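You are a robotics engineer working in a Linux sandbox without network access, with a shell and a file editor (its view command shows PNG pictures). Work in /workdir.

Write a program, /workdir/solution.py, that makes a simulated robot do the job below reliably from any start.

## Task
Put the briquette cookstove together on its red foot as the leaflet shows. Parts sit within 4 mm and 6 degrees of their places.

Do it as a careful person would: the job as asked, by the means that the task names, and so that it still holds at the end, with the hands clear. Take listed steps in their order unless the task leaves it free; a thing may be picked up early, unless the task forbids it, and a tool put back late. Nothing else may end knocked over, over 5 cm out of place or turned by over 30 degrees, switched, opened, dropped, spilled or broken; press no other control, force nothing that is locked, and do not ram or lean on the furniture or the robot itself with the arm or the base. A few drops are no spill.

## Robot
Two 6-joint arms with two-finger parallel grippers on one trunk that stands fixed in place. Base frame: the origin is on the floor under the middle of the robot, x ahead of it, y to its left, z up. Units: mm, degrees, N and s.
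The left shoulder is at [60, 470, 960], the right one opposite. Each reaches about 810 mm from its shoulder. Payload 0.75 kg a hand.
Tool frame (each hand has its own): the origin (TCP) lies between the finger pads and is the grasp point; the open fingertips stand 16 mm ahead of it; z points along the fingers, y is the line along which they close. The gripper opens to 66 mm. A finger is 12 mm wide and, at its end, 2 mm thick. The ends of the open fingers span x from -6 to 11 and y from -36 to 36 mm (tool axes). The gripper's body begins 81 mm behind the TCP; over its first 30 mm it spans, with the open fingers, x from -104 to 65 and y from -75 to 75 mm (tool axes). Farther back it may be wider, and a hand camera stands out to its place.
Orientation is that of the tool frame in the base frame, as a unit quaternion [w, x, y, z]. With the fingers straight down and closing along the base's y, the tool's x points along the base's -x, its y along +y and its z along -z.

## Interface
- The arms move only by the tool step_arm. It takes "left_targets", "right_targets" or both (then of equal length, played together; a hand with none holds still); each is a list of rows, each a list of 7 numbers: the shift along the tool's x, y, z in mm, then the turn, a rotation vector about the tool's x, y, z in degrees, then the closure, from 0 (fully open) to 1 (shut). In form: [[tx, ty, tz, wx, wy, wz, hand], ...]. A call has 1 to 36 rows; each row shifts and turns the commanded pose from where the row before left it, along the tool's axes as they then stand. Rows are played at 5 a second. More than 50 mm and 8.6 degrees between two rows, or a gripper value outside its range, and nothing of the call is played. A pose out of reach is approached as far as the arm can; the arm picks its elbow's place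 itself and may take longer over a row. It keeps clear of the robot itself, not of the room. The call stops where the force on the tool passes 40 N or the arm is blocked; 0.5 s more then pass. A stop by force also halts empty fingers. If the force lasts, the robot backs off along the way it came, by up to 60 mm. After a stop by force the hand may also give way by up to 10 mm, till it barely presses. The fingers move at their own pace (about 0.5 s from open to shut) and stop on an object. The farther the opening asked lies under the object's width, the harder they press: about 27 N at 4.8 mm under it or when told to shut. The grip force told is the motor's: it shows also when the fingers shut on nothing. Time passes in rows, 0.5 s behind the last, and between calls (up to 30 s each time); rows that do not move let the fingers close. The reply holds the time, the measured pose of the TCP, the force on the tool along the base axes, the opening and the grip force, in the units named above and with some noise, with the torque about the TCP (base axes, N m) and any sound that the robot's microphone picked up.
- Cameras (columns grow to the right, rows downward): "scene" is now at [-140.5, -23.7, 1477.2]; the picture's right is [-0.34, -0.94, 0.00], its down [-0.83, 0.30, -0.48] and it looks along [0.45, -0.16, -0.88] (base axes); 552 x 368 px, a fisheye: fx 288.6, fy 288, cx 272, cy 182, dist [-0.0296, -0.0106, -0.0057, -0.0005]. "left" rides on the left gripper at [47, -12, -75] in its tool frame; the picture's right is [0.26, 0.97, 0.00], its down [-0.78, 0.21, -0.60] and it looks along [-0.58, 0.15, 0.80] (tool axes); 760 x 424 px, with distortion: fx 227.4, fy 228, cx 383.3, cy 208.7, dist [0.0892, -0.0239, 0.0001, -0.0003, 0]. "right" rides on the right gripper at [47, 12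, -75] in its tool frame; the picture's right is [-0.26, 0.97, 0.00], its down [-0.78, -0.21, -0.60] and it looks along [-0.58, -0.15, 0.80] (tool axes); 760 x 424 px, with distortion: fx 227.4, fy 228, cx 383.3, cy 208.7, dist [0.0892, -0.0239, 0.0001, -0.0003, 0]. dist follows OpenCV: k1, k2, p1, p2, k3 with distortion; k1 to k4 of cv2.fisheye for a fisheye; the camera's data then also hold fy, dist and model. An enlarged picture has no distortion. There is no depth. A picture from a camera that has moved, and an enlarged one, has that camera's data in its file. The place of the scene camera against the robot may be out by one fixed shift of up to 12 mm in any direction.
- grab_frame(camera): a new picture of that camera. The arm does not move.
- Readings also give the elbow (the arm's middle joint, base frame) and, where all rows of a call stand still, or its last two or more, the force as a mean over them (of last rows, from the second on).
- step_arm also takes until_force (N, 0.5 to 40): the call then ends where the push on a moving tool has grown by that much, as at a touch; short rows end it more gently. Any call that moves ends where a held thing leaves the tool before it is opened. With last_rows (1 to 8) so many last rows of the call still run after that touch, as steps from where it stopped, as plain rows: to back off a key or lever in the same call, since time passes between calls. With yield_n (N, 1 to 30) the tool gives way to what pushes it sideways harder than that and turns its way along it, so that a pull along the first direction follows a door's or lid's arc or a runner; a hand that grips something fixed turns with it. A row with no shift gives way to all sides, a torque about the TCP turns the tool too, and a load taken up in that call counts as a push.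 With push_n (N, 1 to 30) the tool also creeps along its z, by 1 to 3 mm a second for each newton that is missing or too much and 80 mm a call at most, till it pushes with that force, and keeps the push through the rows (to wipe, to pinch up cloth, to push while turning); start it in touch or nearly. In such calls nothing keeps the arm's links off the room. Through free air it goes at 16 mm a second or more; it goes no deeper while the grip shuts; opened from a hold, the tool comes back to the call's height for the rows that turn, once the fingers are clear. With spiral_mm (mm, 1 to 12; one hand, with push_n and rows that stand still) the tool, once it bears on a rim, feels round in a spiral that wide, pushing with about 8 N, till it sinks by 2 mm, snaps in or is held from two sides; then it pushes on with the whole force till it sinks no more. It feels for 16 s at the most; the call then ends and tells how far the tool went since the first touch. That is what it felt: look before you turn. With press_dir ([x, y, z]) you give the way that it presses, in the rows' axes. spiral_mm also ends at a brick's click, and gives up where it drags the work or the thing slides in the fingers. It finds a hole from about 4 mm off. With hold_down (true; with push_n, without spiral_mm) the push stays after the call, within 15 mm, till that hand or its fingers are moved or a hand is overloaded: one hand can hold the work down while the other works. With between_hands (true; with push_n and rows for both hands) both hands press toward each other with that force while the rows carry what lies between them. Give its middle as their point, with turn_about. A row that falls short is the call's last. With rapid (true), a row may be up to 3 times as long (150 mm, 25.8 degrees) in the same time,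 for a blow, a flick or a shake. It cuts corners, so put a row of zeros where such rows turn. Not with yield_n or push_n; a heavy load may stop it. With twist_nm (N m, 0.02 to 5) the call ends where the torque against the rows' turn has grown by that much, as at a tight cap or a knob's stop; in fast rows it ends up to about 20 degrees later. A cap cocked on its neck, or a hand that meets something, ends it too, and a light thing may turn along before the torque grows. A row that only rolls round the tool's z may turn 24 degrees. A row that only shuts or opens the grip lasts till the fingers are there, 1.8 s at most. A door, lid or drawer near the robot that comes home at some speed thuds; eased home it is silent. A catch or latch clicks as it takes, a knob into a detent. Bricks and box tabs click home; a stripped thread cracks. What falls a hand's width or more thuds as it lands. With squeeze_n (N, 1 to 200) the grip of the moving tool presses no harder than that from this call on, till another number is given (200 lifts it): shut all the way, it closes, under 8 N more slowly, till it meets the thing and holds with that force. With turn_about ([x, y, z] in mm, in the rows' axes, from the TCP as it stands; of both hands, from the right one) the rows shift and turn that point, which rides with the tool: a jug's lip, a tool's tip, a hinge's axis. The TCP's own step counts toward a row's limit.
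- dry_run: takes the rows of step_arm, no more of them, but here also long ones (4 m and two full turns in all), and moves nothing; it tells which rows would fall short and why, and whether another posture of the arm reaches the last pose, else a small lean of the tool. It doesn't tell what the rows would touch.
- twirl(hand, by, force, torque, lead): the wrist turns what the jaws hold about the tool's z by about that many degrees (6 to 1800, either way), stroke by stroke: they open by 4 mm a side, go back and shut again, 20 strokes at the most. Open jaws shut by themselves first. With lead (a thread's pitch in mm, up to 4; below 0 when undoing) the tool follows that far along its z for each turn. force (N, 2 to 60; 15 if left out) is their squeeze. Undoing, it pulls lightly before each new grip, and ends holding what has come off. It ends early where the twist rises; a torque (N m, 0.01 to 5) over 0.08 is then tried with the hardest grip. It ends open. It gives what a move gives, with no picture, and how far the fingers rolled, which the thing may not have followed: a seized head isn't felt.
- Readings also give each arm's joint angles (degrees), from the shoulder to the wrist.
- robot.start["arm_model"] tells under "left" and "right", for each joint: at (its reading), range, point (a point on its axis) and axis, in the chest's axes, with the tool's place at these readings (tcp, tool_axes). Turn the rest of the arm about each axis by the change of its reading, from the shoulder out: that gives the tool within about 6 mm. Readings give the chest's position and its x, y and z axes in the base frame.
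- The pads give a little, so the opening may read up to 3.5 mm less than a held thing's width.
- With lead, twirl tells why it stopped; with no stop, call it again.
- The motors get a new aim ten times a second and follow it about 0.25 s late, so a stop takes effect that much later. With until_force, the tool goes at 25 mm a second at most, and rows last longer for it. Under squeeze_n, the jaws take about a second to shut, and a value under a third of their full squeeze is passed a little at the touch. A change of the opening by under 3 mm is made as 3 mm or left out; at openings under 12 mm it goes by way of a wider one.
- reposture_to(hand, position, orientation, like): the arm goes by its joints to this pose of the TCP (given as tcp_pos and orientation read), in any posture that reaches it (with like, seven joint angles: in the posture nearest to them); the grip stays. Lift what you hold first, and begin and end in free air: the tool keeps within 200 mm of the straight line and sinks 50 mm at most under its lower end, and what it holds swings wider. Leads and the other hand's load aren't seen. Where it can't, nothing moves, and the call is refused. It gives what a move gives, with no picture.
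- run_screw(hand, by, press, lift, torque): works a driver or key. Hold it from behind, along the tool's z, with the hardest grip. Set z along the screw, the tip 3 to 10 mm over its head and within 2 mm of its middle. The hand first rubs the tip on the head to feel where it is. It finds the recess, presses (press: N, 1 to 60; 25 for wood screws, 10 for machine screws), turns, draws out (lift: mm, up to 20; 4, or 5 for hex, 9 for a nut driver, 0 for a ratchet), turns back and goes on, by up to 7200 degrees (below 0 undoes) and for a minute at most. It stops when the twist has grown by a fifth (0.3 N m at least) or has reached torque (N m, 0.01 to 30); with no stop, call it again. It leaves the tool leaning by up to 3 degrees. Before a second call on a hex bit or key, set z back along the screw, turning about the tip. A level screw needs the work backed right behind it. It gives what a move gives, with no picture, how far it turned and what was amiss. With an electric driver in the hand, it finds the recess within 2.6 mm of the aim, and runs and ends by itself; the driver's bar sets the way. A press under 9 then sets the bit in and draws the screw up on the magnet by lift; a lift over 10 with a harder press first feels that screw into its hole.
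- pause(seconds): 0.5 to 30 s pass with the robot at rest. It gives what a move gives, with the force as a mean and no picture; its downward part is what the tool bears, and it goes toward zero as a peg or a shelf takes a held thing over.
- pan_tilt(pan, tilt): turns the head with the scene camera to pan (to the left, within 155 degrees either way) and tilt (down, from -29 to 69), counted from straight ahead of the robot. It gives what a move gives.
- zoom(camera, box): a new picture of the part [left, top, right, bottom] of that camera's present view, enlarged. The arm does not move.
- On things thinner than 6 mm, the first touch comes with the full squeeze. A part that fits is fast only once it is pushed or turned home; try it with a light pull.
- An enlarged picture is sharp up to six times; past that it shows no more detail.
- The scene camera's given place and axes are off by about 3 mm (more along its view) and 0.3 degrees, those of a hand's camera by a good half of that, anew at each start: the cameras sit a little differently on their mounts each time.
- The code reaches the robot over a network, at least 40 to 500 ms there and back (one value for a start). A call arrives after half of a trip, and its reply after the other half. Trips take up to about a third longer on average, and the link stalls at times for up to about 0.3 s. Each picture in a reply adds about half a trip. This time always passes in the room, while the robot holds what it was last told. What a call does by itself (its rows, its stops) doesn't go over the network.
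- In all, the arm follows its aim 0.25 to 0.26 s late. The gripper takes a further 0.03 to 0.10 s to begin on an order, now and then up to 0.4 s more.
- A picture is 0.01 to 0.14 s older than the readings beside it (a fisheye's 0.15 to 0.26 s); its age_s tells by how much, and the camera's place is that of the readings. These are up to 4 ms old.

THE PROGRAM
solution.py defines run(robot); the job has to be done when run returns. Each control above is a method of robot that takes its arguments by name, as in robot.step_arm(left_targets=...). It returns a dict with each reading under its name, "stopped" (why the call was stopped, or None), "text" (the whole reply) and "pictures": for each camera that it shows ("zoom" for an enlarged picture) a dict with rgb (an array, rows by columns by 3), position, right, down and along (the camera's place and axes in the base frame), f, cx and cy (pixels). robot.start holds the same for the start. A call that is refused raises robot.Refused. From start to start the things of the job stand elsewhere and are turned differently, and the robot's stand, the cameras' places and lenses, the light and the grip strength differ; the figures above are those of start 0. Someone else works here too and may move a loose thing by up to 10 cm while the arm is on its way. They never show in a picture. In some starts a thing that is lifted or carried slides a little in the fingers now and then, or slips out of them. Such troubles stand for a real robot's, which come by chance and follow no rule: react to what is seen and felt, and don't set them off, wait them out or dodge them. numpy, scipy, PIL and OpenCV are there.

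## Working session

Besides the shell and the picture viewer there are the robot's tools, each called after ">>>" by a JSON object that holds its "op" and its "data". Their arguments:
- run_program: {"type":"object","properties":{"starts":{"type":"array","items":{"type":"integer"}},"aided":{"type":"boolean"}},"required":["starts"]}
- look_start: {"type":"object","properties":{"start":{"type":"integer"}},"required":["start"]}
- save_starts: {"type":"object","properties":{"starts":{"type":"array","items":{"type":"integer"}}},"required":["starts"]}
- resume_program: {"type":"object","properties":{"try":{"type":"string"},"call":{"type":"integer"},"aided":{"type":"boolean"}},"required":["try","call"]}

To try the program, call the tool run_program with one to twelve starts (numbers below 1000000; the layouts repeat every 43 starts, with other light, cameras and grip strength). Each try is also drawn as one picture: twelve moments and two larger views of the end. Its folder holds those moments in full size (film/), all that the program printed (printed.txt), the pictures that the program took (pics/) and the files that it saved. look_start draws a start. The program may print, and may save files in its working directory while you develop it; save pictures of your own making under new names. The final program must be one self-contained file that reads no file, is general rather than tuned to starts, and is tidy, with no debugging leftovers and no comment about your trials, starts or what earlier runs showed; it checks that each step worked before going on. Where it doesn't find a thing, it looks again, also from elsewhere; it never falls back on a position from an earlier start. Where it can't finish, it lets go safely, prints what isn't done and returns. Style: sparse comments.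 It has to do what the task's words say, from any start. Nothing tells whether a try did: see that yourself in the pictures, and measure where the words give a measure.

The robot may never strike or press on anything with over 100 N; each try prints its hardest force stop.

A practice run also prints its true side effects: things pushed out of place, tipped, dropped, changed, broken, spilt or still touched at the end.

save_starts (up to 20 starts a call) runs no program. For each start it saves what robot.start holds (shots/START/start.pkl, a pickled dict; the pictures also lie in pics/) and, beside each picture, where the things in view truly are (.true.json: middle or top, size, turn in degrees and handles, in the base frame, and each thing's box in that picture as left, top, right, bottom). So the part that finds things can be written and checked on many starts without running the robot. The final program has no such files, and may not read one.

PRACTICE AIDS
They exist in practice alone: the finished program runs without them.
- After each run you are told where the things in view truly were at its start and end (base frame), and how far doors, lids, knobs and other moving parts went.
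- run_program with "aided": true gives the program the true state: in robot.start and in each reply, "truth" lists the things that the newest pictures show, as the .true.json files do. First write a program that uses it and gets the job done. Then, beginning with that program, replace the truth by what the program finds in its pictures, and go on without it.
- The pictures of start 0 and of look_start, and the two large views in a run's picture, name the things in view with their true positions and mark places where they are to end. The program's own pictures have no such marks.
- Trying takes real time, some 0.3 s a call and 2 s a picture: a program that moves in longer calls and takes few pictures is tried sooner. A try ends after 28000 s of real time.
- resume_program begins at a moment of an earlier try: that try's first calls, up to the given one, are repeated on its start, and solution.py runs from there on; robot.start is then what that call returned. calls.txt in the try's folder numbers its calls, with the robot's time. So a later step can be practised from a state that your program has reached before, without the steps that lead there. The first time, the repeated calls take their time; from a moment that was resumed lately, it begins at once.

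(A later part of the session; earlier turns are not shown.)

```bash
cd /workdir && cat src/f_bench.py
```

```text
# ---------------------------------------------------------------- the workbench: seeing and travelling

# Of each thing: the radius and height of its blot when it is loose on the table, and the turn after which it looks the same.
BLOTS = dict(foot=(78, 12, 120), grate=(52, 10, 120), ring=(54, 14, 120), block=(42, 20, 180), holder=(42, 12, 180),
             liner=(42, 36, 0), jacket=(56, 50, 0), cup=(30, 11, 0), pillar=(12, 6, 360), rest=(18, 5, 360))
# In the leaflet's order: what each part rests on, and how far from its axis and how high.
SEATS = dict(cup=('foot', 0, 14), pillar=('foot', SOCKET_RADIUS, 14.7), grate=('foot', 0, 66.7), liner=('grate', 0, 4.4),
             jacket=('grate', 0, 4.7), ring=('jacket', 0, 92.4), rest=('ring', SLOT_RADIUS, 13))
# The slender parts stand in a rack, at this height; out of it they lie flat.
RACKS = dict(block=('pillar', 6), holder=('rest', 10))
LAYS = dict(pillar=pose(rot_y(90), (-31, 0, 5.8)), rest=pose(rot_y(90) @ rot_z(90), (-31, 0, 3)))
LOOKOUTS = (430, 400, 0), (480, 150, -25)


def on_table(thing, x, y, yaw):
    return flat(x, y, TABLE, yaw) @ LAYS.get(thing.name, np.eye(4))


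def ghost(part, T):
    return Node(part.name, T, None, part.shape)


def clearance(movers, obstacles, table=True):
    """The least gap between two sets of bodies, beyond their margins."""
    gap = 80.0
    placed = [(o.shape, o.world()) for o in obstacles]
    centres = np.array([apply(W, shape.centre) for shape, W in placed]).reshape(-1, 3)
    radii = np.array([shape.radius + shape.margin for shape, _ in placed])
    for shape, W in ((body.shape, body.world()) for body in movers):
        P = apply(W, shape.points)
        if table:
            gap = min(gap, P[:, 2].min() - TABLE - shape.margin)
        for i in np.flatnonzero(norm(centres - apply(W, shape.centre)) - radii - shape.radius - shape.margin < gap):
            near = P[norm(P - centres[i]) < radii[i] + gap + shape.margin]
            if len(near):
                other, frame = placed[i]
                gap = min(gap, other.distance(apply(inv(frame), near)).min() - shape.margin - other.margin)
    return gap


class Bench:
    def __init__(self, robot):
        self.robot, self.belief, self.shapes = robot, Belief(), make_shapes()
        self.left, self.right = self.arms = [Arm(robot, self.belief, side) for side in (1, -1)]
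        self.lenses = dict(robot.start['pictures'])
        self.things = {name: self.add(name) for name in BLOTS if name not in LAYS}
        self.stock = {name: [thing] for name, thing in self.things.items()}
        for name in LAYS:
            rack = self.rack_of(name)
            self.stock[name] = [self.add(name, T, rack, (0.5, 0.5, 0, 1.2, 1.2, 1.5)) for T in self.places(name, rack)]
        self.parts, self.missing = [], list(self.things.values())
        self.leaflet = Node('leaflet', flat(900, 0, TABLE), None, Shape(BARE).box((250, 900), 0, 290))
        self.scene = None
        for arm in self.arms:
            self.gauge(arm, View(self.lenses[arm.name], arm.camera))

    def other(self, arm):
        return self.arms[arm is self.left]

    def add(self, name, T=np.eye(4), parent=None, spread=(0,) * 6):
        return self.belief.add(Node(name, T, parent, self.shapes[name]), spread)

    def group(self, node):
        return [p for p in self.parts if p.rides_on(node)]

    def apart_from(self, node):
        return [p for p in self.parts if not p.rides_on(node)]

    def loose(self):
        return [p for p in self.parts if p.parent is None]

    def solids(self):
        return self.parts + self.left.bodies() + self.right.bodies()

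    def rack_of(self, name):
        return next((self.things[rack] for rack, (content, _) in RACKS.items() if content == name), None)

    def places(self, name, support):
        """Where such parts stand on that rack or support."""
        if support.name in RACKS:
            return [flat(0, k * RACK_PITCH, RACKS[support.name][1]) for k in (-1, 0, 1)]
        _, radius, height = SEATS[name]
        turn = flat(0, 0, 0, yaw_of(self.things['foot'].T) - yaw_of(support.world()) if name == 'ring' else 0)
        return [turn @ pose(rot_z(a), polar(radius, a, height)) for a in (THIRDS if radius else (0,))]

    def vacant(self, name, support):
        taken = [p.T[:3, 3] for p in self.parts if p.name == name and p.parent is support]
        return [T for T in self.places(name, support) if all(norm(T[:3, 3] - p) > 25 for p in taken)]

    def set_loose(self, thing, T, shift, turn):
        self.belief.reset(thing, T, None)
        self.belief.stir(thing, shift, turn)

    # ------------------------------------------------------------ pictures

    def snap(self, camera, points=None):
        """A new picture, enlarged round the points if there are any."""
        if points is None:
            pic = self.robot.grab_frame(camera=camera.name)['pictures'][camera.name]
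        else:
            lens = View(self.lenses[camera.name], camera)
            uv = np.clip(lens.project(points), 0, lens.size - 1)
            frame = np.array([1.0, 1.0]) if camera is self.scene else lens.size / lens.size[1]
            half = frame * np.clip((np.ptp(uv, axis=0) / 2 / frame).max() + 6, 36, lens.size[1] / 2 - 2)
            middle = np.clip((uv.min(0) + uv.max(0)) / 2, half, lens.size - 1 - half)
            box = [int(v) for v in (*(middle - half), *(middle + half))]
            pic = self.robot.zoom(camera=camera.name, box=box)['pictures']['zoom']
        for arm in self.arms:
            if camera is arm.camera:
                arm.follow(camera_pose(pic) @ inv(arm.mount))
        return View(pic, camera)

    def extent(self, bodies, margin=0.0):
        P = np.vstack([apply(b.world(), b.shape.corners) for b in bodies])
        return np.vstack([P + margin * s * e for e in np.eye(3) for s in (1, -1)])

    def doubt(self, body, camera):
        spread = self.belief.spread(body, camera)
        return norm(spread[:3]) + np.radians(norm(spread[3:])) * body.shape.radius

    def fit(self, views, focus, bodies=None):
        """The best of a fit from the present belief and fits after ever narrower searches; it is not yet adopted."""
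        def new():
            return Fit(self.belief, views, bodies or self.parts, self.solids())

        fit = new().refine((2.5, 1.5, 1)).judge(focus)
        if fit.merit < GOOD or max(self.doubt(body, view.camera) for view in views for body in focus) > 8:
            wide = new().search().refine().judge(focus)
            fit = better(fit, wide, 0)
            for x in wide.rivals:
                if fit.merit < GOOD:
                    fit = better(fit, new().move(x).refine().judge(focus))
        for within in (6, 2.5):
            if fit.merit < GOOD:
                fit = better(fit, new().move(fit.x).search(within=within).refine((within / 2, 1.3, 1)).judge(focus))
        return fit

    def loose_fit(self, views, focus):
        """A fit that allows for hands that are further off than believed, and for a part that has slid in the fingers."""
        state, holder, fits = self.belief.state(), next((arm for arm in self.arms if arm.held in focus), None), []
        for arm in self.arms:
            self.belief.loosen(arm.hand, (3, 3, 3, 1, 1, 1))
        if holder and len(focus) > 1:
            for view in views:
                fit = self.fit([view], [body for body in focus if body is not holder.held], self.apart_from(holder.held))
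                if not fit.missed:
                    fit.adopt()
        for slide in (0, -9, -18, 9):
            if holder:
                self.belief.reset(holder.held, holder.taken @ flat(0, 0, slide), holder.hand)
                self.belief.loosen(holder.held, (4.5, 1, 4.5, 3, 10, 3), holder.hand.T)
            fits.append(self.fit(views, focus))
            if fits[-1].merit > GOOD or not holder:
                break
        self.belief.restore(state)
        return max(fits, key=lambda f: f.merit)

    def gauge(self, arm, view=None):
        """Finds the fingertips in the hand's own picture, till it is known how the camera sits."""
        if self.belief.spread(arm.camera, arm.hand)[:3].max() > 0.6:
            view, bodies = view or self.snap(arm.camera), arm.bodies()
            fit = Fit(self.belief, [view], bodies[:2], self.parts + bodies).search().refine()
            seen = sum(t.confirmed(0.9).mean() > 0.78 for t in fit.traces) == 2
            fit.undo()
            if seen:
                fit.adopt()
            note('gauge', arm.name, seen, unscrew(inv(arm.mount) @ arm.camera.T), self.belief.spread(arm.camera, arm.hand) * 10)

    def look(self, cameras, focus, points):
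        """Fits all that the cameras see round the points. The bodies in focus have to be where they are believed to be."""
        for thing in self.loose():
            self.belief.stir(thing, 0.15, 0.1)
        views = [self.snap(c, None if max(self.doubt(b, c) for b in focus) > 14 else points) for c in cameras]
        fit = self.fit(views, focus)
        if fit.merit < GOOD:
            fit = better(fit, self.loose_fit(views, focus))
        if fit.missed:
            raise Trouble('the %s is not seen where it should be' % fit.missed[0].name)
        fit.adopt()
        doubted = [thing for thing in self.loose() if fit.refutes(thing)]
        for thing in doubted:
            self.belief.stir(thing, 3, 2)
        if doubted:
            self.review()

    # ------------------------------------------------------------ the survey

    def overview(self, test):
        """Enlarged views of the whole table, and the loose things for which the test of their fit holds."""
        views = [self.snap(self.scene, [(x, y + dy, TABLE) for x in (330, 760) for dy in (-250, 250)]) for y in (380, 0, -380)]
        fit = Fit(self.belief, views, self.parts, self.solids()).refine((1.5,))
        picked = [thing for thing in self.loose() if test(fit, thing)]
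        fit.undo()
        return views, picked

    def review(self):
        for thing in self.overview(lambda fit, thing: fit.refutes(thing, 4))[1]:
            raise Trouble('the %s has been moved' % thing.name)

    def survey(self):
        """With the arms out of the way, finds every loose thing that is not where it was last seen."""
        for arm in self.arms:
            self.park(arm)
        if self.scene is None:
            self.robot.pan_tilt(pan=0, tilt=48)
            self.robot.pause(seconds=0.5)
            self.lenses['scene'] = self.robot.grab_frame(camera='scene')['pictures']['scene']
            self.scene = self.belief.add(Node('scene', camera_pose(self.lenses['scene'])), (6, 6, 6, 0.3, 0.3, 0.3))
        self.map = TableMap(self.snap(self.scene), self.solids())
        views, moved = self.overview(lambda fit, thing: fit.support(thing)[1] >= 20 and not fit.confirms(thing))
        for thing in moved:
            self.lose(thing)
        self.seek(self.map, views)
        for (x, y, heading), arm in product(LOOKOUTS, self.arms):
            if self.missing and not arm.held:
                self.travel(arm, tool((x, y * arm.side, 1030), heading * arm.side, 0))
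                views = [self.snap(arm.camera)]
                Fit(self.belief, views, self.parts, self.solids()).search().refine().undo().adopt()
                self.seek(TableMap(views[0], self.solids()), views)
                self.park(arm)
        for thing in self.missing:
            raise Trouble('the %s is not to be found' % thing.name)

    def lose(self, thing):
        self.parts = self.apart_from(thing)
        self.missing.append(thing)

    def seek(self, table, views):
        for thing in list(self.missing):
            group = [thing] + [p for parts in self.stock.values() for p in parts
                               if p is not thing and p.rides_on(thing) and p not in self.missing]
            state = self.belief.state()
            if (thing.parent and self.find_in_place(group, table.view.camera)) or self.find_on_table(group, table, views):
                self.parts += group
                self.missing.remove(thing)
            else:
                self.belief.restore(state)

    def find_in_place(self, group, camera):
        """A part that got away may stand in a free place nearby, or lean in its mouth."""
        part, state, best = group[0], self.belief.state(), (0.7, None)
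        last, solids = part.world()[:3, 3], self.solids() + group
        for support in {self.rack_of(part.name), self.things[SEATS[part.name][0]]} & set(self.parts):
            for offset in self.vacant(part.name, support):
                if norm((apply(support.world(), offset[:3, 3]) - last)[:2]) < 60:
                    views = [self.snap(camera, self.extent([ghost(part, support.world() @ offset)], 35))]
                    for rise, spread, bonus in ((0, (1, 1, 1, 1.5, 1.5, 3), 0.1), (9, (1.5, 1.5, 4, 12, 12, 5), 0)):
                        self.belief.reset(part, shifted(offset, UP * rise), support, spread)
                        fit = Fit(self.belief, views, self.parts + group, solids).search().refine()
                        share = fit.confirms(part) * fit.support(part)[0] + bonus
                        best = max(best, (share, fit.undo()), key=lambda b: b[0])
                        self.belief.restore(state)
        return best[1] and best[1].adopt()

    def find_on_table(self, group, table, views):
        thing, solids, guesses, best = group[0], self.solids() + group, [], (0, None)
        (radius, height, period), last = BLOTS[thing.name], thing.world()[:2, 3]
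        spots = table.spots(thing.shape.material, radius, height, self.solids(), self.map.edge)
        for spot in sorted(spots, key=lambda s: norm(s - last) > 40):
            if any(norm(other.T[:2, 3] - spot) < 40 for other in self.loose()):
                continue
            view = min(views, key=lambda v: norm(v.project(np.r_[spot, TABLE]) - v.size / 2))
            for yaw in range(0, period or 1, 30):
                self.set_loose(thing, on_table(thing, *spot, yaw), 22, 10 if period else 0)
                fit = Fit(self.belief, [view], group, solids).search(1200).refine((5, 2.5, 1.5))
                share, count = fit.support()
                guesses.append((share * min(count / 60, 1), thing.T))
                fit.undo()
            if max(share for share, _ in guesses) > 0.75:
                break
        for _, T in sorted(guesses, key=lambda g: -g[0])[:3]:
            self.set_loose(thing, T, 5, 3 if period else 0)
            views = [self.snap(table.view.camera, self.extent(group, 15))]
            rough = Fit(self.belief, views, group, solids).search(1200).refine((4, 2))
            if period == 120:
                thing.T = self.best_twist(views, [thing], solids, range(-60, 60, 3))
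            if len(group) > 1:
                thing.T = self.best_twist(views, group, solids, range(0, 360, period or 360))
            fit = Fit(self.belief, views, group, solids).refine()
            share = fit.confirms(thing) * fit.support(thing)[0]
            note('find', thing.name, unscrew(thing.T), share, fit.support(thing)[1])
            best = max(best, (share, fit.undo()), key=lambda b: b[0])
            rough.undo()
            if share > 0.85:
                break
        return best[1] and best[1].adopt()

    def best_twist(self, views, bodies, solids, yaws):
        """The first body's pose, turned about its axis to where the views show the most edges, inner ones too."""
        body, T, scores = bodies[0], bodies[0].T, []
        for yaw in yaws:
            body.T = T @ flat(0, 0, 0, yaw)
            scores.append(np.concatenate([[0], *(t.detail() for t in traces_of(views, bodies, solids))]).mean())
        body.T = T
        return T @ flat(0, 0, 0, yaws[np.argmax(scores)])

    # ------------------------------------------------------------ travelling

    def obstacles(self, arm):
        return self.apart_from(arm.hand) + [self.leaflet] + self.other(arm).bodies()

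    def room(self, arm, q, obstacles, table=True):
        hand = Node('hand', arm.model(q))
        load = [Node(p.name, p.T, hand, p.shape) for p in self.group(arm.hand)]
        return clearance(arm.bodies_at(q, hand, max(arm.opening, arm.asked)) + load, obstacles, table)

    def raised(self, arm, T, height):
        """Joints for T lifted to that height, drawn in and stood upright as far as the reach needs."""
        T = shifted(T, UP * max(height - T[2, 3], 0))
        inward = unit((arm.shoulder - T[:3, 3]) * (1, 1, 0))
        for pull in range(0, 300, 15):
            for upright in (0, 10, 20):
                q = arm.joints_for(shifted(T @ pose(rot_y(upright)), pull * inward))
                if q is not None:
                    return q
        return arm.q

    def route(self, arm, T):
        """The lowest way to T that keeps well clear of everything, and by how much it falls short of that."""
        goal, obstacles = arm.reach(T), self.obstacles(arm)
        wanted = (30 if arm.held else 18) + (1.5 * norm(self.belief.spread(arm.hand, self.scene)[:3]) if self.scene else 0)
        ends = [(arm.model(q)[:3, 3], self.room(arm, q, obstacles)) for q in (arm.q, goal)]
        ways = []
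        for height in min(arm.hand.T[2, 3], T[2, 3]) + np.array([0, 30, 60, 90, 120, 160, 200, 250, 300]):
            way = [arm.q, self.raised(arm, arm.hand.T, height), self.raised(arm, T, height), goal]
            shortfall = 0
            for a, b in zip(way, way[1:]):
                for q in np.linspace(a, b, int(np.abs(b - a).max() / 2.5) + 2)[1:]:
                    p = arm.model(q)[:3, 3]
                    needed = min(wanted, *(gap + 0.2 * norm((p - end)[:2]) - 2 for end, gap in ends))
                    shortfall = max(shortfall, needed - self.room(arm, q, obstacles))
            ways.append((shortfall, way))
            if shortfall <= 0:
                break
        return min(ways, key=lambda w: w[0])

    def travel(self, arm, T, first=True):
        """Goes to T, after sending the other arm away if it is in the way."""
        goal, other = arm.reach(T), self.other(arm)
        if first and self.room(arm, goal, other.bodies()) < min(15, self.room(arm, goal, [])):
            self.park(other, False)
        shortfall, way = self.route(arm, T)
        if first and shortfall > 4:
            self.park(other, False)
            shortfall, way = self.route(arm, T)
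        if shortfall > 10:
            raise Trouble('there is no clear way for the %s hand' % arm.name)
        arm.play([b for a, b in zip(way, way[1:]) if np.abs(b - a).max() > 0.3] or [goal], 16 if arm.held else 30)
        arm.free_lag = arm.lag

    def park(self, arm, first=True):
        T = tool((280, 590 * arm.side, 1030), 28 * arm.side, 0)
        if norm(arm.miss(T)) > 30:
            self.travel(arm, T, first)

    def watch(self, arm, target, ghosts, eye):
        """Posts the idle hand where its camera sees the target points past the ghosts, from another side than eye."""
        middle = target.mean(0)
        solids = self.apart_from(self.other(arm).hand) + ghosts
        posts = []
        for turn, distance, elevation, sight in product(range(-60, 61, 15), (220, 270, 330), (20, 30, 42), (42, 54)):
            heading = bearing(middle - arm.shoulder) + turn
            camera = middle + distance * polar(-np.cos(np.radians(elevation)), heading, np.sin(np.radians(elevation)))
            T = tool(camera, heading, 90 - elevation - sight) @ pose(p=-arm.mount[:3, 3])
            cost = 0.5 * arm.strain(T) + distance / 200 + elevation / 40 + 1.5 * (unit(camera - middle) @ unit(eye - middle)) ** 2
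            posts.append((cost + 0.5 * min(norm(arm.miss(T)) / 60, 1), T, camera))
        best = (np.inf, None)
        for cost, T, camera in sorted(posts, key=lambda p: p[0]):
            if cost >= best[0]:
                break
            hidden = first_hit(solids, camera, unit(target - camera), -0.5)[0] < norm(target - camera) - 25
            cost += 4 * hidden.mean()
            if cost < best[0] and clearance(arm.bodies(T, OPEN), solids + [self.leaflet]) > 28 and self.route(arm, T)[0] < 5:
                best = (cost, T)
        if best[1] is None:
            self.park(arm, False)
            return self.scene
        if norm(unscrew(inv(arm.hand.T) @ best[1]) * (1, 1, 1, 5, 5, 5)) > 25:
            self.travel(arm, best[1], False)
        if arm.asked < OPEN:
            arm.fingers(OPEN)
        return arm.camera
```

```bash
cd /workdir && sed -n 1,300p src/g_job.py
```

```text
# ---------------------------------------------------------------- handling the parts

# A grip: how far off the part's axis, the width gripped, the opening to come with, the heights that the pads span,
# the headings worth trying, how much less it is liked than the part's best, and how far it is shifted along the heading.
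Grip = namedtuple('Grip', 'radius width opening top low headings dislike shift', defaults=[0])
GRIPS = dict(
    cup=[Grip(0, 58, 66, 22, 8, [0], 0), Grip(27.6, 2.8, 22, 22, 8, [0], 2)],
    pillar=[Grip(0, 12, 32, 51, 30, [0], 0)],
    grate=[Grip(42.2, 8.3, 26, 17, 7.5, range(0, 120, 15), 0)],
    liner=[Grip(33, 8, 24, 72, 52, [0], 0), Grip(33, 8, 25, 72, 61, [0], 3)],
    jacket=[Grip(48.5, 3, 20, 100, 77, [0], 0), Grip(48.5, 3, 20, 100, 85, [0], 2)],
    ring=[Grip(0, 44, 66, 31, 18, [0], 0, 2.5), Grip(0, 44, 66, 31, 18, [60], 0, -2.5),
          Grip(20, 4, 18, 31, 17, (75, 90, 105), 3)],
    rest=[Grip(0, 6, 24, 39.7, 24, [0], 0), Grip(0, 42, 58, 39.7, 28, [90], 1)])
LYING_GRIPS = dict(pillar=[Grip(0, 12, 32, 10, 2.2, (0, 180), 0)], rest=[Grip(0, 42, 58, 6, 2.2, (0, 180), 0)])
SOCKET_GRIP = Grip(0, 22, 44, 32, 18, range(0, 360, 15), 0)
# Of each part: how far above its seat it meets the rim, how far above it is carried in, and the turn that leaves it the same.
Kind = namedtuple('Kind', 'entry carry period')
KINDS = dict(cup=Kind(3.6, 35, 15), pillar=Kind(17.3, 48, 15), grate=Kind(12, 42, 120), liner=Kind(13.6, 44, 15),
             jacket=Kind(13.3, 92, 15), ring=Kind(7.6, 38, 120), rest=Kind(13, 38, 180))
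Plan = namedtuple('Plan', 'cost arm part grip G')


def grip_pose(grip, heading, side, tilt):
    T = tool(rot_z(heading) @ (grip.shift, grip.radius * side, (grip.top + grip.low) / 2), heading, tilt)
    ahead = ((grip.top - grip.low) / 2 - 5 * np.sin(np.radians(abs(tilt)))) / np.cos(np.radians(tilt))
    return T @ pose(p=ahead * UP - TIP)


def ways_to_hold(part):
    """Each grip on the part as it stands or lies, with its tilt and the hand's pose on the part."""
    lying = part.name in LAYS and lean_of(part.world()) > 60
    for grip in (LYING_GRIPS if lying else GRIPS)[part.name]:
        for heading, side, tilt in product(grip.headings, (1, -1) if grip.radius else (1,), range(-36 * lying, 55, 9)):
            yield grip, tilt, (inv(LAYS[part.name]) if lying else np.eye(4)) @ grip_pose(grip, heading, side, tilt)


def upright(T):
    return flat(*T[:3, 3], yaw_of(T))


class Fitter(Bench):
    # ------------------------------------------------------------ choosing grips

    def turns(self, arm, part, G, W, lift):
        """The part's alike turns at W, from the easiest on the arm."""
        turns = [flat(0, 0, 0, a) for a in range(0, 360, KINDS[part.name].period)]
        return sorted(((max(arm.strain(shifted(W @ S @ G, UP * z)) for z in (0, lift)), S) for S in turns), key=lambda t: t[0])

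    def crowding(self, arm, poses, opening, obstacles):
        """A cost for how near the hand comes to things, infinite if it touches them."""
        bodies = [body for T in poses for body in arm.bodies(T, opening)]
        gap, height = clearance(bodies, obstacles + [self.leaflet], False), clearance(bodies, [])
        return max(8 - gap, 0) / 3 if min(gap, height) > 0 else np.inf

    def best_turn(self, arm, grip, G, W, turns, others, itself=()):
        best = (np.inf, None)
        for strain, S in turns:
            if strain >= best[0]:
                break
            way = [shifted(W @ S @ G, UP * z) for z in (0, 14, 28)]
            cost = strain + self.crowding(arm, way, grip.opening, others)
            if cost < best[0] and all(clearance(arm.bodies(T, grip.opening)[:3], itself, False) > 0 for T in way):
                best = (cost, S)
        return best

    def turn_held(self, arm, seat, carry):
        G = inv(arm.held.T)
        return self.best_turn(arm, arm.grip, G, seat, self.turns(arm, arm.held, G, seat, carry), self.apart_from(arm.held))

    def plan(self, parts, seat, carry):
        """The arm, the part and the hand's pose on it that best suit both where the part stands and the seat."""
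        options = []
        for arm, part in product(self.arms, parts):
            ends = (part.world(), 55), (seat, carry)
            if max(norm((W[:3, 3] - arm.shoulder)[:2]) for W, _ in ends) > 790:
                continue
            for grip, tilt, G in ways_to_hold(part):
                if clearance(arm.bodies_at(arm.q, Node('hand', G), grip.opening)[:3], [ghost(part, np.eye(4))], False) > 0:
                    turns = [self.turns(arm, part, G, *end) for end in ends]
                    cost = grip.dislike + (tilt / (20 if grip.radius else 35)) ** 2
                    options.append((cost + turns[0][0][0] + turns[1][0][0], Plan(cost, arm, part, grip, G), turns))
        best = Plan(np.inf, None, None, None, None)
        for least, (cost, arm, part, grip, G), turns in sorted(options, key=lambda o: o[0]):
            if least >= best.cost:
                break
            here, S = self.best_turn(arm, grip, G, part.world(), turns[0], [p for p in self.parts if p is not part], [part])
            if cost + here < best.cost:
                cost += here + self.best_turn(arm, grip, G, seat, turns[1], self.apart_from(part))[0]
                best = Plan(cost, arm, part, grip, S @ G) if cost < best.cost else best
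        return best

    # ------------------------------------------------------------ taking hold and letting go

    def take_hold(self, arm, part, grip, G):
        """Brings the open fingers round the part, looking at it on the way, and shuts them."""
        base = part.parent if part.parent and part.parent.name in RACKS else part
        over = self.extent([part])[:, 2].max() - apply(part.world() @ G, TIP)[2] + 12
        arm.asked = OPEN
        if base.parent is None:
            self.belief.stir(base, 3, 1)
        self.travel(arm, shifted(part.world() @ G, UP * (over + 22)))
        self.gauge(arm)
        self.look([arm.camera], [part], self.extent(self.group(base), 25))
        arm.grip, arm.asked = grip, grip.opening
        arm.descend(shifted(part.world() @ G, UP * over), 2.5, stride=16)
        self.look([arm.camera], [part], self.extent(self.group(base), 15))
        arm.descend(part.world() @ G, 1.5)
        note('at grip', arm.miss(part.world() @ G))
        arm.fingers(0)
        if not arm.is_gripping():
            raise Trouble('the fingers did not close on the %s' % part.name)

    def draw_in(self, arm):
        """The shoulder does not lift cast iron at the end of its reach, so that is first slid nearer, where there is room."""
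        out = (apply(arm.frames(arm.q)[0], -130 * UP) - arm.shoulder) * (1, 1, 0)
        if norm(out) > 585:
            goals = [shifted(arm.hand.T, 3 * UP - polar((norm(out) - 570) / np.cos(np.radians(a)), bearing(out) + a))
                     for a in (0, 15, -15, 30, -30, 45, -45)]
            goal = max((T for T in goals if arm.strain(T) < np.inf), default=goals[0],
                       key=lambda T: min(self.room(arm, arm.reach(T), self.obstacles(arm), False), 6))
            note('draw in', norm(out), arm.miss(goal), self.room(arm, arm.reach(goal), self.obstacles(arm), False))
            arm.straight(goal, 6)

    def pick(self, plan):
        _, arm, part, grip, G = plan
        note('plan', arm.name, part.name, plan.cost, 'width', grip.width, 'low', grip.low, 'tilt', 180 - lean_of(G))
        self.take_hold(arm, part, grip, G)
        origin, slid = [] if part.parent else [part.T], unscrew(inv(part.world() @ G) @ arm.hand.T) * (1, 0, 1, 0, 1, 0)
        if part.parent and part.parent.name in RACKS:
            self.belief.stir(part.parent, 2, 1.5)
        arm.held, arm.taken = part, inv(G @ screw(slid))
        self.belief.reset(part, arm.taken, arm.hand)
        self.belief.loosen(part, (1.5, 1, 1.5, 2.5, 2.5, 2), arm.hand.T)
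        if origin and part.shape.material == BLACK:
            self.draw_in(arm)
        arm.lift(42)
        self.check_hold(arm)
        if grip.radius and arm.overlap() < 0.5:
            self.put_down(arm, origin)
            raise Trouble('the %s slid in the fingers' % part.name)

    def check_hold(self, arm):
        if arm.is_empty():
            raise Trouble('the %s slipped out of the fingers' % arm.held.name)
        self.look([arm.camera], [arm.held], self.extent([arm.held], 25))
        note('held', unscrew(inv(arm.taken) @ arm.held.T), arm.opening)

    def let_go(self, arm):
        """Opens the fingers without a jerk and draws them up clear."""
        arm.relax()
        arm.fingers(arm.grip.opening)
        rise, arm.grip, arm.held = arm.grip.top - arm.grip.low + 28, None, None
        arm.lift(rise)

    def press_home(self, arm, aim):
        """Lowers the held part in short steps till it is down or goes no further."""
        point, stalls = arm.held.T[:3, 3], 0
        height = arm.miss(aim(0), point)[2]
        while height > 0.8 and stalls < 2:
            arm.ease(aim(max(height - 3.5, -1.5)), point)
            before, height = height, arm.miss(aim(0), point)[2]
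            stalls = stalls + 1 if before - height < 0.6 else 0
            note('   down', arm.miss(aim(0), point), arm.force)

    # ------------------------------------------------------------ putting a part on its seat

    def insert(self, arm, support, offset):
        """Lines the held part up over its seat, seen from two sides, and lowers it in."""
        part, kind, seat = arm.held, KINDS[arm.held.name], upright(support.world() @ offset)

        def aim(height):
            return shifted(upright(support.world() @ offset), UP * height) @ inv(part.T)

        def error():
            return arm.miss(aim(0), part.T[:3, 3])

        def watch(touched=False):
            self.belief.loosen(part, (1.5, 0.3, 1.5, 2, 3, 1.5) if touched else (0.3, 0.1, 0.3, 0.4, 0.4, 0.3), arm.hand.T)
            self.belief.loosen(support, touched * np.array([0.3, 0.3, 0, 0, 0, 0.7]))
            self.look(cameras, [part, support], np.vstack([self.extent([part], 12), apply(seat, base * 1.3) - UP * 10]))
            note('align', error(), lean_of(part.world()))

        def is_in(depth):
            return error()[2] < max(kind.entry - depth, 2.2)

        base = part.shape.points[part.shape.points[:, 2] < 30]
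        self.travel(arm, aim(kind.carry))
        ghosts = arm.bodies(aim(kind.entry + 6)) + arm.bodies()
        cameras = [arm.camera, self.watch(self.other(arm), apply(shifted(seat, UP * kind.entry), base), ghosts,
                                          apply(aim(kind.entry), arm.mount[:3, 3]))]
        watch()
        arm.descend(aim(kind.carry - 10), 3, part.T[:3, 3])
        for _ in range(4):
            arm.descend(aim(kind.entry + 11), 2, part.T[:3, 3])
            watch()
            arm.descend(aim(kind.entry + 3.5), 1.1, part.T[:3, 3], 4)
            watch()
            if norm(error()[:2]) > 1.4:
                arm.descend(aim(kind.entry + 3), 1.1, part.T[:3, 3], 4)
            arm.free_lag = arm.lag
            self.press_home(arm, aim)
            watch(True)
            if not is_in(8):
                arm.wiggle(3)
                note('   wiggled')
                watch(True)
                if is_in(1) and not is_in(8):
                    self.press_home(arm, aim)
                    watch(True)
            if is_in(5):
                return cameras
            arm.relax()
            arm.straight(aim(kind.entry + 18))
        raise Trouble('the %s does not go into its place' % part.name)

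    def check_seat(self, part, support, offset, cameras):
        """Looks whether the part has settled on its seat."""
        period, where = KINDS[part.name].period, inv(support.world()) @ part.world()
        views = [self.snap(camera, self.extent([part], 25)) for camera in cameras]

        def attempt(T, spread):
            self.belief.reset(part, T, support, spread)
            return self.fit(views, [part])

        def best_from(T):
            snug = attempt(offset @ flat(0, 0, 0, yaw_of(inv(offset) @ T)), (0.7, 0.7, 0.5, 1, 1, 3))
            free = attempt(T, (1.2, 1.2, 2, 2, 2, 3))
            return better(snug, free, 0.08)

        state, fit = self.belief.state(), best_from(where)
        if period == 120:
            self.belief.restore(fit.after)
            where = self.best_twist(views, [part], self.solids(), np.arange(-15, 16, 1.5))
            self.belief.restore(state)
            fit = best_from(where)
        if fit.missed:
            self.lose(part)
            raise Trouble('the %s is not seen on its seat' % part.name)
        fit.adopt()
        off = inv(offset) @ part.T
        note('released', part.name, unscrew(off), fit.merit)
        if norm(off[:3, 3]) > 3 or max(lean_of(off), 1.2 * abs(wrap(yaw_of(off), period)) if period > 15 else 0) > 4:
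            raise Trouble('the %s does not sit right' % part.name)

    def place(self, arm, support, offsets):
        """Puts the held part on one of these seats, the first if it can. Returns the seat, or None if none is within reach."""
        part, options = arm.held, [(np.inf, None)]
        for rank, offset in enumerate(offsets):
            cost, turn = self.turn_held(arm, upright(support.world() @ offset), KINDS[part.name].carry)
            if turn is not None:
                options.append((cost + 5 * rank, offset @ turn))
        seat = min(options, key=lambda o: o[0])[1]
        if seat is not None:
            cameras = self.insert(arm, support, seat)
            self.belief.attach(part, support)
            self.let_go(arm)
            self.check_seat(part, support, seat, cameras)
        return seat

    # ------------------------------------------------------------ putting a part aside

    def free_spots(self, part, avoid=()):
        """Poses on the bare table within easy reach of the nearest arm, from the best."""
        shoulder = min((arm.shoulder for arm in self.arms), key=lambda s: norm(s - part.world()[:3, 3]))
        others, spots, easy = self.apart_from(part), [], 400 if part.name in LAYS else 520
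        for x, y in product(np.arange(self.map.edge + 75, 720, 30), range(-630, 631, 30)):
            out = (x, y) - shoulder[:2]
            T = on_table(part, x, y, bearing(out))
            if 300 < norm(out) < 640 and self.map.is_bare((x, y), part.shape.radius):
                gap = min(clearance([ghost(part, T)], others, False), clearance([ghost(part, T)], avoid, False) - 30)
                if gap > 15:
                    spots.append((max(norm(out) - easy, 0) / 50 - gap / 20 + norm(T[:3, 3] - part.world()[:3, 3]) / 300, T))
        return [T for _, T in sorted(spots, key=lambda s: s[0])]

    def put_down(self, arm, spots=()):
        """Puts the held part on one of these spots, in its rack, or wherever there is room."""
        part, rack = arm.held, self.rack_of(arm.held.name)
        if rack and not spots and self.place(arm, rack, self.vacant(part.name, rack)) is not None:
            return
        for spot in [*spots, *self.free_spots(part)]:
            turn = self.turn_held(arm, shifted(spot, UP * 6), 24)[1]
            if turn is not None:
                break
        else:
            raise Trouble('there is no room to put the %s down' % part.name)

        def aim(height):
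            return shifted(spot @ turn, UP * (height - 1.5)) @ inv(part.T)

        self.travel(arm, aim(30))
        self.belief.loosen(part, (0.5, 0.1, 0.5, 0.5, 1, 0.5), arm.hand.T)
        with suppress(Trouble):
            self.look([arm.camera], [part], self.extent([part], 60))
        arm.descend(aim(8), 3, part.T[:3, 3])
        arm.free_lag = arm.lag
        self.press_home(arm, aim)
        self.set_loose(part, shifted(spot @ turn, arm.miss(aim(0), part.T[:3, 3]) * (1, 1, 0)), 3, 3)
```

```bash
cd /workdir && sed -n 300,560p src/g_job.py; cat dev/hook.py
```

```text
        self.set_loose(part, shifted(spot @ turn, arm.miss(aim(0), part.T[:3, 3]) * (1, 1, 0)), 3, 3)
        self.let_go(arm)
        self.look([arm.camera], [part], self.extent([part], 25))

    def put_aside(self, part, avoid=()):
        for turn, spot in product((0, 60, -60) if part.name in LAYS else (0,), self.free_spots(part, avoid)[:30:3]):
            spot = pose(rot_z(turn) @ spot[:3, :3], spot[:3, 3])
            plan = self.plan([part], spot, 30)
            if plan.arm:
                self.pick(plan)
                return self.put_down(plan.arm, [spot] + self.free_spots(part, avoid))
        raise Trouble('no grip on the %s serves' % part.name)


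# ---------------------------------------------------------------- the job

GYRATION = 53.0


def towed(T, socket, site, length):
    """The foot's pose after it is pulled that far towards the site by one socket, behind which it swings in."""
    for _ in range(int(np.ceil(length / 10))):
        way, lever = 10 * unit(np.r_[site - T[:2, 3], 0]), T[:3, :3] @ socket
        T = flat(*(T[:3, 3] + way), yaw_of(T) + np.degrees(np.cross(lever, way)[2] / GYRATION ** 2))
    return T


class Job(Fitter):
    def __init__(self, robot):
        super().__init__(robot)
        self.foot, self.seated = self.things['foot'], {}
        self.site, self.inspected, self.tries = None, False, Counter()

    def serving(self, rack):
        return min(self.arms, key=lambda arm: norm(arm.shoulder - self.things[rack].T[:3, 3]))

    # ------------------------------------------------------------ the foot has to stand where both arms can work

    def sweep(self, site):
        here = self.foot.T[:2, 3]
        return [ghost(self.foot, flat(*p, TABLE)) for p in np.linspace(here, site, int(norm(site - here) / 40) + 2)[1:]]

    def in_the_way(self, site):
        sweep = self.sweep(site)
        return [p for p in self.loose() if p is not self.foot and clearance(self.group(p), sweep, False) < (12 if p.name in RACKS else 22)]

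    def choose_site(self):
        def awkwardness(site):
            reaches = [norm(self.serving(rack).shoulder[:2] - site) for rack in RACKS]
            return (np.maximum(np.subtract(reaches, (605, 575)) / 25, 0) ** 2).sum()

        here = self.foot.T[:2, 3]
        sites = [np.array(p) for p in product(np.arange(self.map.edge + 85, 600, 10), range(-200, 200, 10))]
        best = (awkwardness(here) - 2, here)
        for cost, site in sorted(((awkwardness(s) + norm(s - here) / 150, s) for s in sites), key=lambda c: c[0]):
            if cost >= best[0]:
                break
            blocking = self.in_the_way(site)
            if cost + len(blocking) < best[0] and not any(p.name in RACKS for p in blocking):
                best = (cost + len(blocking), site)
        return best[1]

    def plan_tow(self, site):
        """The arm, the socket and the hand's pose on the foot for a pull towards the site."""
        grip, others, options = SOCKET_GRIP, self.apart_from(self.foot), []
        length, way = min(norm(site - self.foot.T[:2, 3]), 70), unit(site - self.foot.T[:2, 3])
        for a in THIRDS:
            socket = polar(SOCKET_RADIUS, a)
            path = [towed(self.foot.T, socket, site, length * k / 2) for k in range(3)]
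            swing = abs(wrap(yaw_of(path[-1]) - yaw_of(path[0]))) / 25 + 3 * (apply(path[0], socket)[:2] @ way < path[0][:2, 3] @ way)
            for arm, heading, tilt in product(self.arms, grip.headings, range(0, 46, 9)):
                G = shifted(grip_pose(grip, heading, 1, tilt), socket)
                strain = max(arm.strain(shifted(T @ G, UP * z)) for T in path for z in (0, 45))
                options.append((strain + swing + ((tilt - 20) / 25) ** 2 - 1.5 * abs((path[1] @ G)[:2, 1] @ way), arm, socket, G, path))
        best = (np.inf,)
        for cost, arm, socket, G, path in sorted(options, key=lambda o: o[0]):
            if cost >= best[0]:
                break
            if clearance(arm.bodies_at(arm.q, Node('hand', self.foot.T @ G), grip.opening)[:3], self.group(self.foot), False) > 0:
                cost += self.crowding(arm, [T @ G for T in path], grip.opening, others)
                best = (cost, arm, socket, G) if cost < best[0] else best
        if best[0] == np.inf:
            raise Trouble('no hand gets hold of the foot')
        note('tow', best[0], best[1].name, best[2], 'tilt', 180 - lean_of(best[3]))
        return best[1:]

    def tow(self, site):
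        """Slides the foot towards the site for as long as one grip serves."""
        foot = self.foot
        arm, socket, G = self.plan_tow(site)
        self.take_hold(arm, foot, SOCKET_GRIP, G)
        arm.free_lag = arm.lag
        for _ in range(30):
            goal = towed(foot.T, socket, site, 10)
            others = [p for p in self.obstacles(arm) if not p.rides_on(foot)]
            if norm(site - foot.T[:2, 3]) < 8 or arm.strain(goal @ G) > 6 or self.room(arm, arm.reach(goal @ G), others) < 0:
                break
            inside = apply(inv(arm.hand.T) @ foot.T, socket + 25 * UP)
            arm.straight(goal @ G, 6)
            moved = apply(arm.hand.T, inside) - apply(foot.T, socket + 25 * UP)
            share = np.clip(moved[:2] @ unit(site - foot.T[:2, 3]) / 10, 0, 2)
            T = flat(0, 0, 0, yaw_of(foot.T) + share * wrap(yaw_of(goal) - yaw_of(foot.T)))
            foot.T = shifted(T, apply(foot.T, socket) + moved * (1, 1, 0) - apply(T, socket))
            self.belief.loosen(foot, (1.5, 1.5, 0, 0, 0, 3), foot.T @ pose(p=socket))
            self.look([arm.camera, self.scene], [foot], self.extent([foot], 15))
            off = apply(inv(foot.T @ G) @ arm.hand.T, (0, 0, 8)) - (0, 0, 8)
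            note('   towed', foot.T[:2, 3], yaw_of(foot.T), off, arm.opening, arm.force, arm.lag)
            if norm(off) > 8 or not arm.is_gripping():
                break
        self.let_go(arm)
        self.belief.loosen(foot, (2, 2, 0, 0, 0, 2))
        self.look([arm.camera, self.scene], [foot], self.extent([foot], 15))

    def set_foot(self):
        site = self.choose_site()
        note('site', site, 'from', self.foot.T[:2, 3], 'edge', self.map.edge)
        for _ in range(10):
            if norm(site - self.foot.T[:2, 3]) < 14:
                self.site = site
                return
            for part in self.in_the_way(site):
                if part.name in RACKS:
                    raise Trouble('the %s is in the way of the foot' % part.name)
                self.put_aside(part, self.sweep(site))
            self.review()
            self.tow(site)
        raise Trouble('the foot does not come within reach')

    # ------------------------------------------------------------ the steps of the leaflet

    def free_seats(self, name):
        """The places still to be filled, as poses on their support, from the farthest."""
        support, taken = self.things[SEATS[name][0]], [T[:3, 3] for part, T in self.seated.items() if part.name == name]
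        shoulder = self.serving('block' if name == 'pillar' else 'holder').shoulder
        return sorted((T for T in self.places(name, support) if all(norm(T[:3, 3] - p) > 20 for p in taken)),
                      key=lambda T: -norm(apply(support.world(), T[:3, 3]) - shoulder))

    def choose_part(self, name):
        """Strays go first. A seat that no grip on a racked part serves is filled from a neighbouring seat."""
        support, spare = self.things[SEATS[name][0]], [part for part in self.stock[name] if part not in self.seated]
        spare = [part for part in spare if not part.parent or part.parent.name not in RACKS] or spare
        options = []
        for rank, offset in enumerate(self.free_seats(name)):
            for extra, parts in ((0, spare), (12, [part for part in self.stock[name] if part in self.seated])):
                if all(cost > extra + 5 * rank for cost, _ in options):
                    plan = self.plan(parts, upright(support.world() @ offset), KINDS[name].carry)
                    options.append((plan.cost + extra + 5 * rank, plan))
        plan = min(options, key=lambda o: o[0])[1]
        return plan if plan.arm else plan._replace(part=spare[0])

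    def fit_part(self, name):
        support = self.things[SEATS[name][0]]
        if not any(arm.held for arm in self.arms):
            self.review()
            plan = self.choose_part(name)
            if plan.arm is None:
                return self.put_aside(plan.part, [self.foot])
            self.seated.pop(plan.part, None)
            self.pick(plan)
        arm = next(arm for arm in self.arms if arm.held)
        part, seat = arm.held, self.place(arm, support, self.free_seats(name))
        if seat is None:
            return self.put_down(arm)
        self.seated[part] = seat

    def recover(self):
        """Frees a hand that holds nothing loose, notes a part that has left the hand, and looks the table over."""
        for arm in self.arms:
            if arm.grip:
                arm.relax()
                if arm.held and arm.is_empty():
                    self.belief.attach(arm.held, self.scene)
                    self.lose(arm.held)
                    arm.held = None
                if arm.held:
                    if self.room(arm, arm.q, self.obstacles(arm)) < 5:
                        arm.lift(KINDS[arm.held.name].carry)
                    self.check_hold(arm)
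                else:
                    self.let_go(arm)
        self.survey()

    def inspect(self):
        """Looks the finished stove over from both sides: later steps may have shifted the ring or a rest."""
        ring = self.things['ring']
        target = apply(ring.world(), ring.shape.points[ring.shape.points[:, 2] > 20])
        self.park(self.right)
        cameras = [self.watch(self.left, target, self.right.bodies(), self.right.shoulder)]
        cameras.append(self.watch(self.right, target, self.left.bodies(), cameras[0].world()[:3, 3]))
        for part in [ring, *self.stock['rest']]:
            offset = self.seated.pop(part)
            self.check_seat(part, part.parent, offset, cameras)
            self.seated[part] = offset
        self.inspected = True

    def steps_left(self):
        strayed = self.site is None or norm(self.site - self.foot.T[:2, 3]) > 30
        steps = ['foot'] * bool(strayed and self.tries['foot'] < 5) + [name for name in SEATS if self.free_seats(name)]
        return steps + ['check'] * bool(steps or not self.inspected)

    def work(self):
        """Takes the steps in their order, recovering from what goes wrong, till one has failed too often."""
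        trouble, setbacks = None, Counter()
        while self.steps_left():
            step = 'search'
            try:
                if trouble or self.missing:
                    self.recover()
                trouble, step = None, self.steps_left()[0]
                for arm in self.arms:
                    if arm.held and arm.held.name != step:
                        self.put_down(arm)
                {'foot': self.set_foot, 'check': self.inspect}.get(step, lambda: self.fit_part(step))()
            except (Trouble, self.robot.Refused) as error:
                note('TROUBLE', error)
                trouble = error
                setbacks[step] += 1
                if setbacks[step] % 4 == 2:
                    for arm in self.arms:
                        arm.distrust()
            self.tries[step] += 1
            if self.tries[step] > (4 if step == 'search' else 12):
                raise trouble or Trouble('no grip on the %s serves' % step)

    def set_down_here(self, arm):
        """Lowers what the hand holds onto whatever is under it."""
        for _ in range(60):
            before = arm.hand.T[2, 3]
            arm.ease(shifted(arm.hand.T, -6 * UP))
            if before - arm.hand.T[2, 3] < 1 and arm.force[2] > 8:
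                return

    def withdraw(self):
        """Leaves both hands empty and clear of everything."""
        for arm in self.arms:
            for set_down in (self.put_down, self.put_down, self.set_down_here):
                with suppress(Exception):
                    if arm.held and not arm.is_empty():
                        set_down(arm)
                    if arm.grip:
                        self.let_go(arm)
        for arm in self.arms * 2:
            with suppress(Exception):
                if arm.grip:
                    self.let_go(arm)
                self.park(arm)


def run(robot):
    job = Job(robot)
    try:
        job.work()
    except Exception as error:
        note(traceback.format_exc())
        print('Stopped: %s. Not done: %s.' % (error, ', '.join(job.steps_left())))
    job.withdraw()


# ---- development hooks
import time, pickle, traceback
from PIL import Image
np.set_printoptions(suppress=True, linewidth=200, precision=1)
LOG = dict(n=0, calls=0, clock=0, t0=time.time())
def note(*a):
    with open('log.txt', 'a') as f:
        print('%3d %4.0f' % (LOG['calls'], LOG['clock']), *[round(float(x), 2) if isinstance(x, (float, np.floating)) else x for x in a], file=f)
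def _draw(view, traces):
    im = np.ascontiguousarray((255 * (view.pic['rgb'] / 255.) ** .7).astype(np.uint8))
    for t in traces:
        if t.view is not view: continue
        t.confirmed(.9)
        for p, o, s, ol in zip(t.uv, t.offset, t.strength, t.outline):
            good = abs(o) < max(1.2, .9 * t.scale) and s > .15
            c = ((0, 255, 0) if ol else (0, 200, 255)) if good else ((255, 0, 0) if ol else (255, 0, 255))
            cv2.circle(im, tuple(np.round(p * 16).astype(int)), 14, c, -1, cv2.LINE_AA, 4)
    return im[::-1, ::-1] if view.size[0] == 760 else im
_fit = Bench.fit
def _logged_fit(self, views, focus, *a, **k):
    before = [[inv(v.camera.world()) @ b.world() for v in views] for b in focus]
    doubt = [round(float(self.doubt(focus[0], v.camera)), 1) for v in views]
    t0 = time.process_time()
    f = _fit(self, views, focus, *a, **k)
    if f.merit < .75 and LOG.get('weak') != LOG['calls'] and LOG['calls']:
        LOG['weak'] = LOG['calls']; snapshot('weak', views=views, focus=focus)
    keep = self.belief.state(); self.belief.restore(f.after)
    LOG['n'] += 1; LOG['views'] = views
    ims = [_draw(v, f.traces) for v in views]; H = max(i.shape[0] for i in ims)
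    Image.fromarray(np.hstack([np.pad(i, ((0, H - i.shape[0]), (0, 0), (0, 0))) for i in ims])).save('look%03d.jpg' % LOG['n'], quality=88)
    txt = ''
    for b, T0 in zip(focus, before):
        for v, T in zip(views, T0):
            g, n = np.sum([(0, 0)] + [((t.confirmed(.9) & t.outline).sum(), t.outline.sum()) for t in f.traces if t.body is b and t.view is v], 0); s = g / max(n, 1); d = unscrew(inv(T) @ inv(v.camera.world()) @ b.world())
            txt += '|%s %.2f/%d d%.1f,%.1f' % (v.camera.name[0], s, n, norm(d[:3]), norm(d[3:]))
    note('   look%03d' % LOG['n'], '+'.join(b.name for b in focus), doubt, txt, 'all %.2f' % f.support()[0], 'm%.2f' % f.merit, 'firm', ' '.join('%.2f' % f.firmness(b) for b in focus))
    self.belief.restore(keep)
    return f
Bench.fit = _logged_fit
_play = Arm.play
PLAYS = []
def _logged_play(self, way, *a, **k):
    q0, h0, lag = self.q.copy(), self.heading.copy(), self.lag.copy()
    out = _play(self, way, *a, **k)
    PLAYS.append((self.name, LOG['calls'], q0, h0, lag, way[-1], self.heading.copy(), self.q.copy(), True, self.force))
    return out
Arm.play = _logged_play
class _Robot:
    def __init__(s, r): s._r = r; s.start = r.start; s.Refused = r.Refused
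    def __getattr__(s, k):
        def call(**kw):
            out = getattr(s._r, k)(**kw); LOG['calls'] += 1; LOG['clock'] = out.get('clock', LOG['clock'])
            if out.get('stopped'): note('STOPPED', out['stopped'])
            extra = [l for l in out.get('text', '').split('\n') if l.split(':')[0] not in out and k == 'step_arm']
            if extra and extra != LOG.get('extra'): note('TEXT', extra)
            if k == 'step_arm': LOG['extra'] = extra
            return out
        return call
_init = Bench.__init__
def _keep(self, robot):
    LOG['job'] = self; _init(self, robot)
Bench.__init__ = _keep
import io, os, gzip
class _Pick(pickle.Pickler):
    def persistent_id(s, o):
        if isinstance(o, _Robot): return ('robot',)
        if isinstance(o, type) and globals().get(o.__name__) is o and o.__module__ == Node.__module__: return ('class', o.__name__)
        if isinstance(o, Grip): return ('grip', tuple(o))
View.__getstate__ = lambda s: dict(pic=s.pic, camera=s.camera)
View.__setstate__ = lambda s, d: s.__init__(d['pic'], d['camera'])
def snapshot(tag, **objects):
    try:
        with gzip.open('snap%04d_%s.pkl' % (LOG['calls'], tag), 'wb', 1) as f: _Pick(f).dump(dict(job=LOG['job'], **objects))
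    except Exception as e: note('no snapshot', repr(e))
def restore(path, robot=None):
    class U(pickle.Unpickler):
        def persistent_load(s, p): return robot if p[0] == 'robot' else globals()[p[1]] if p[0] == 'class' else Grip(*p[1])
    return U(gzip.open(path)).load()
_note = note
def note(*a):
    _note(*a)
    if a[0] == 'TROUBLE': snapshot('trouble', views=LOG.get('views'))
    if a[0] == 'released': snapshot('released', views=LOG.get('views'))
_run = run
def run(robot):
    try:
        _run(_Robot(robot))
    except Exception:
        note(traceback.format_exc()); print('EXC', traceback.format_exc().strip().split('\n')[-1])
    job = LOG['job']; pickle.dump(PLAYS, open('plays.pkl', 'wb'))
    for a in job.arms: note(a.name, a.error, unscrew(inv(a.mount) @ a.camera.T), a.lag)
    for p in job.parts: note(p.name, unscrew(p.world()))
    note('real', time.time() - LOG['t0'], 'cpu', time.process_time())
```

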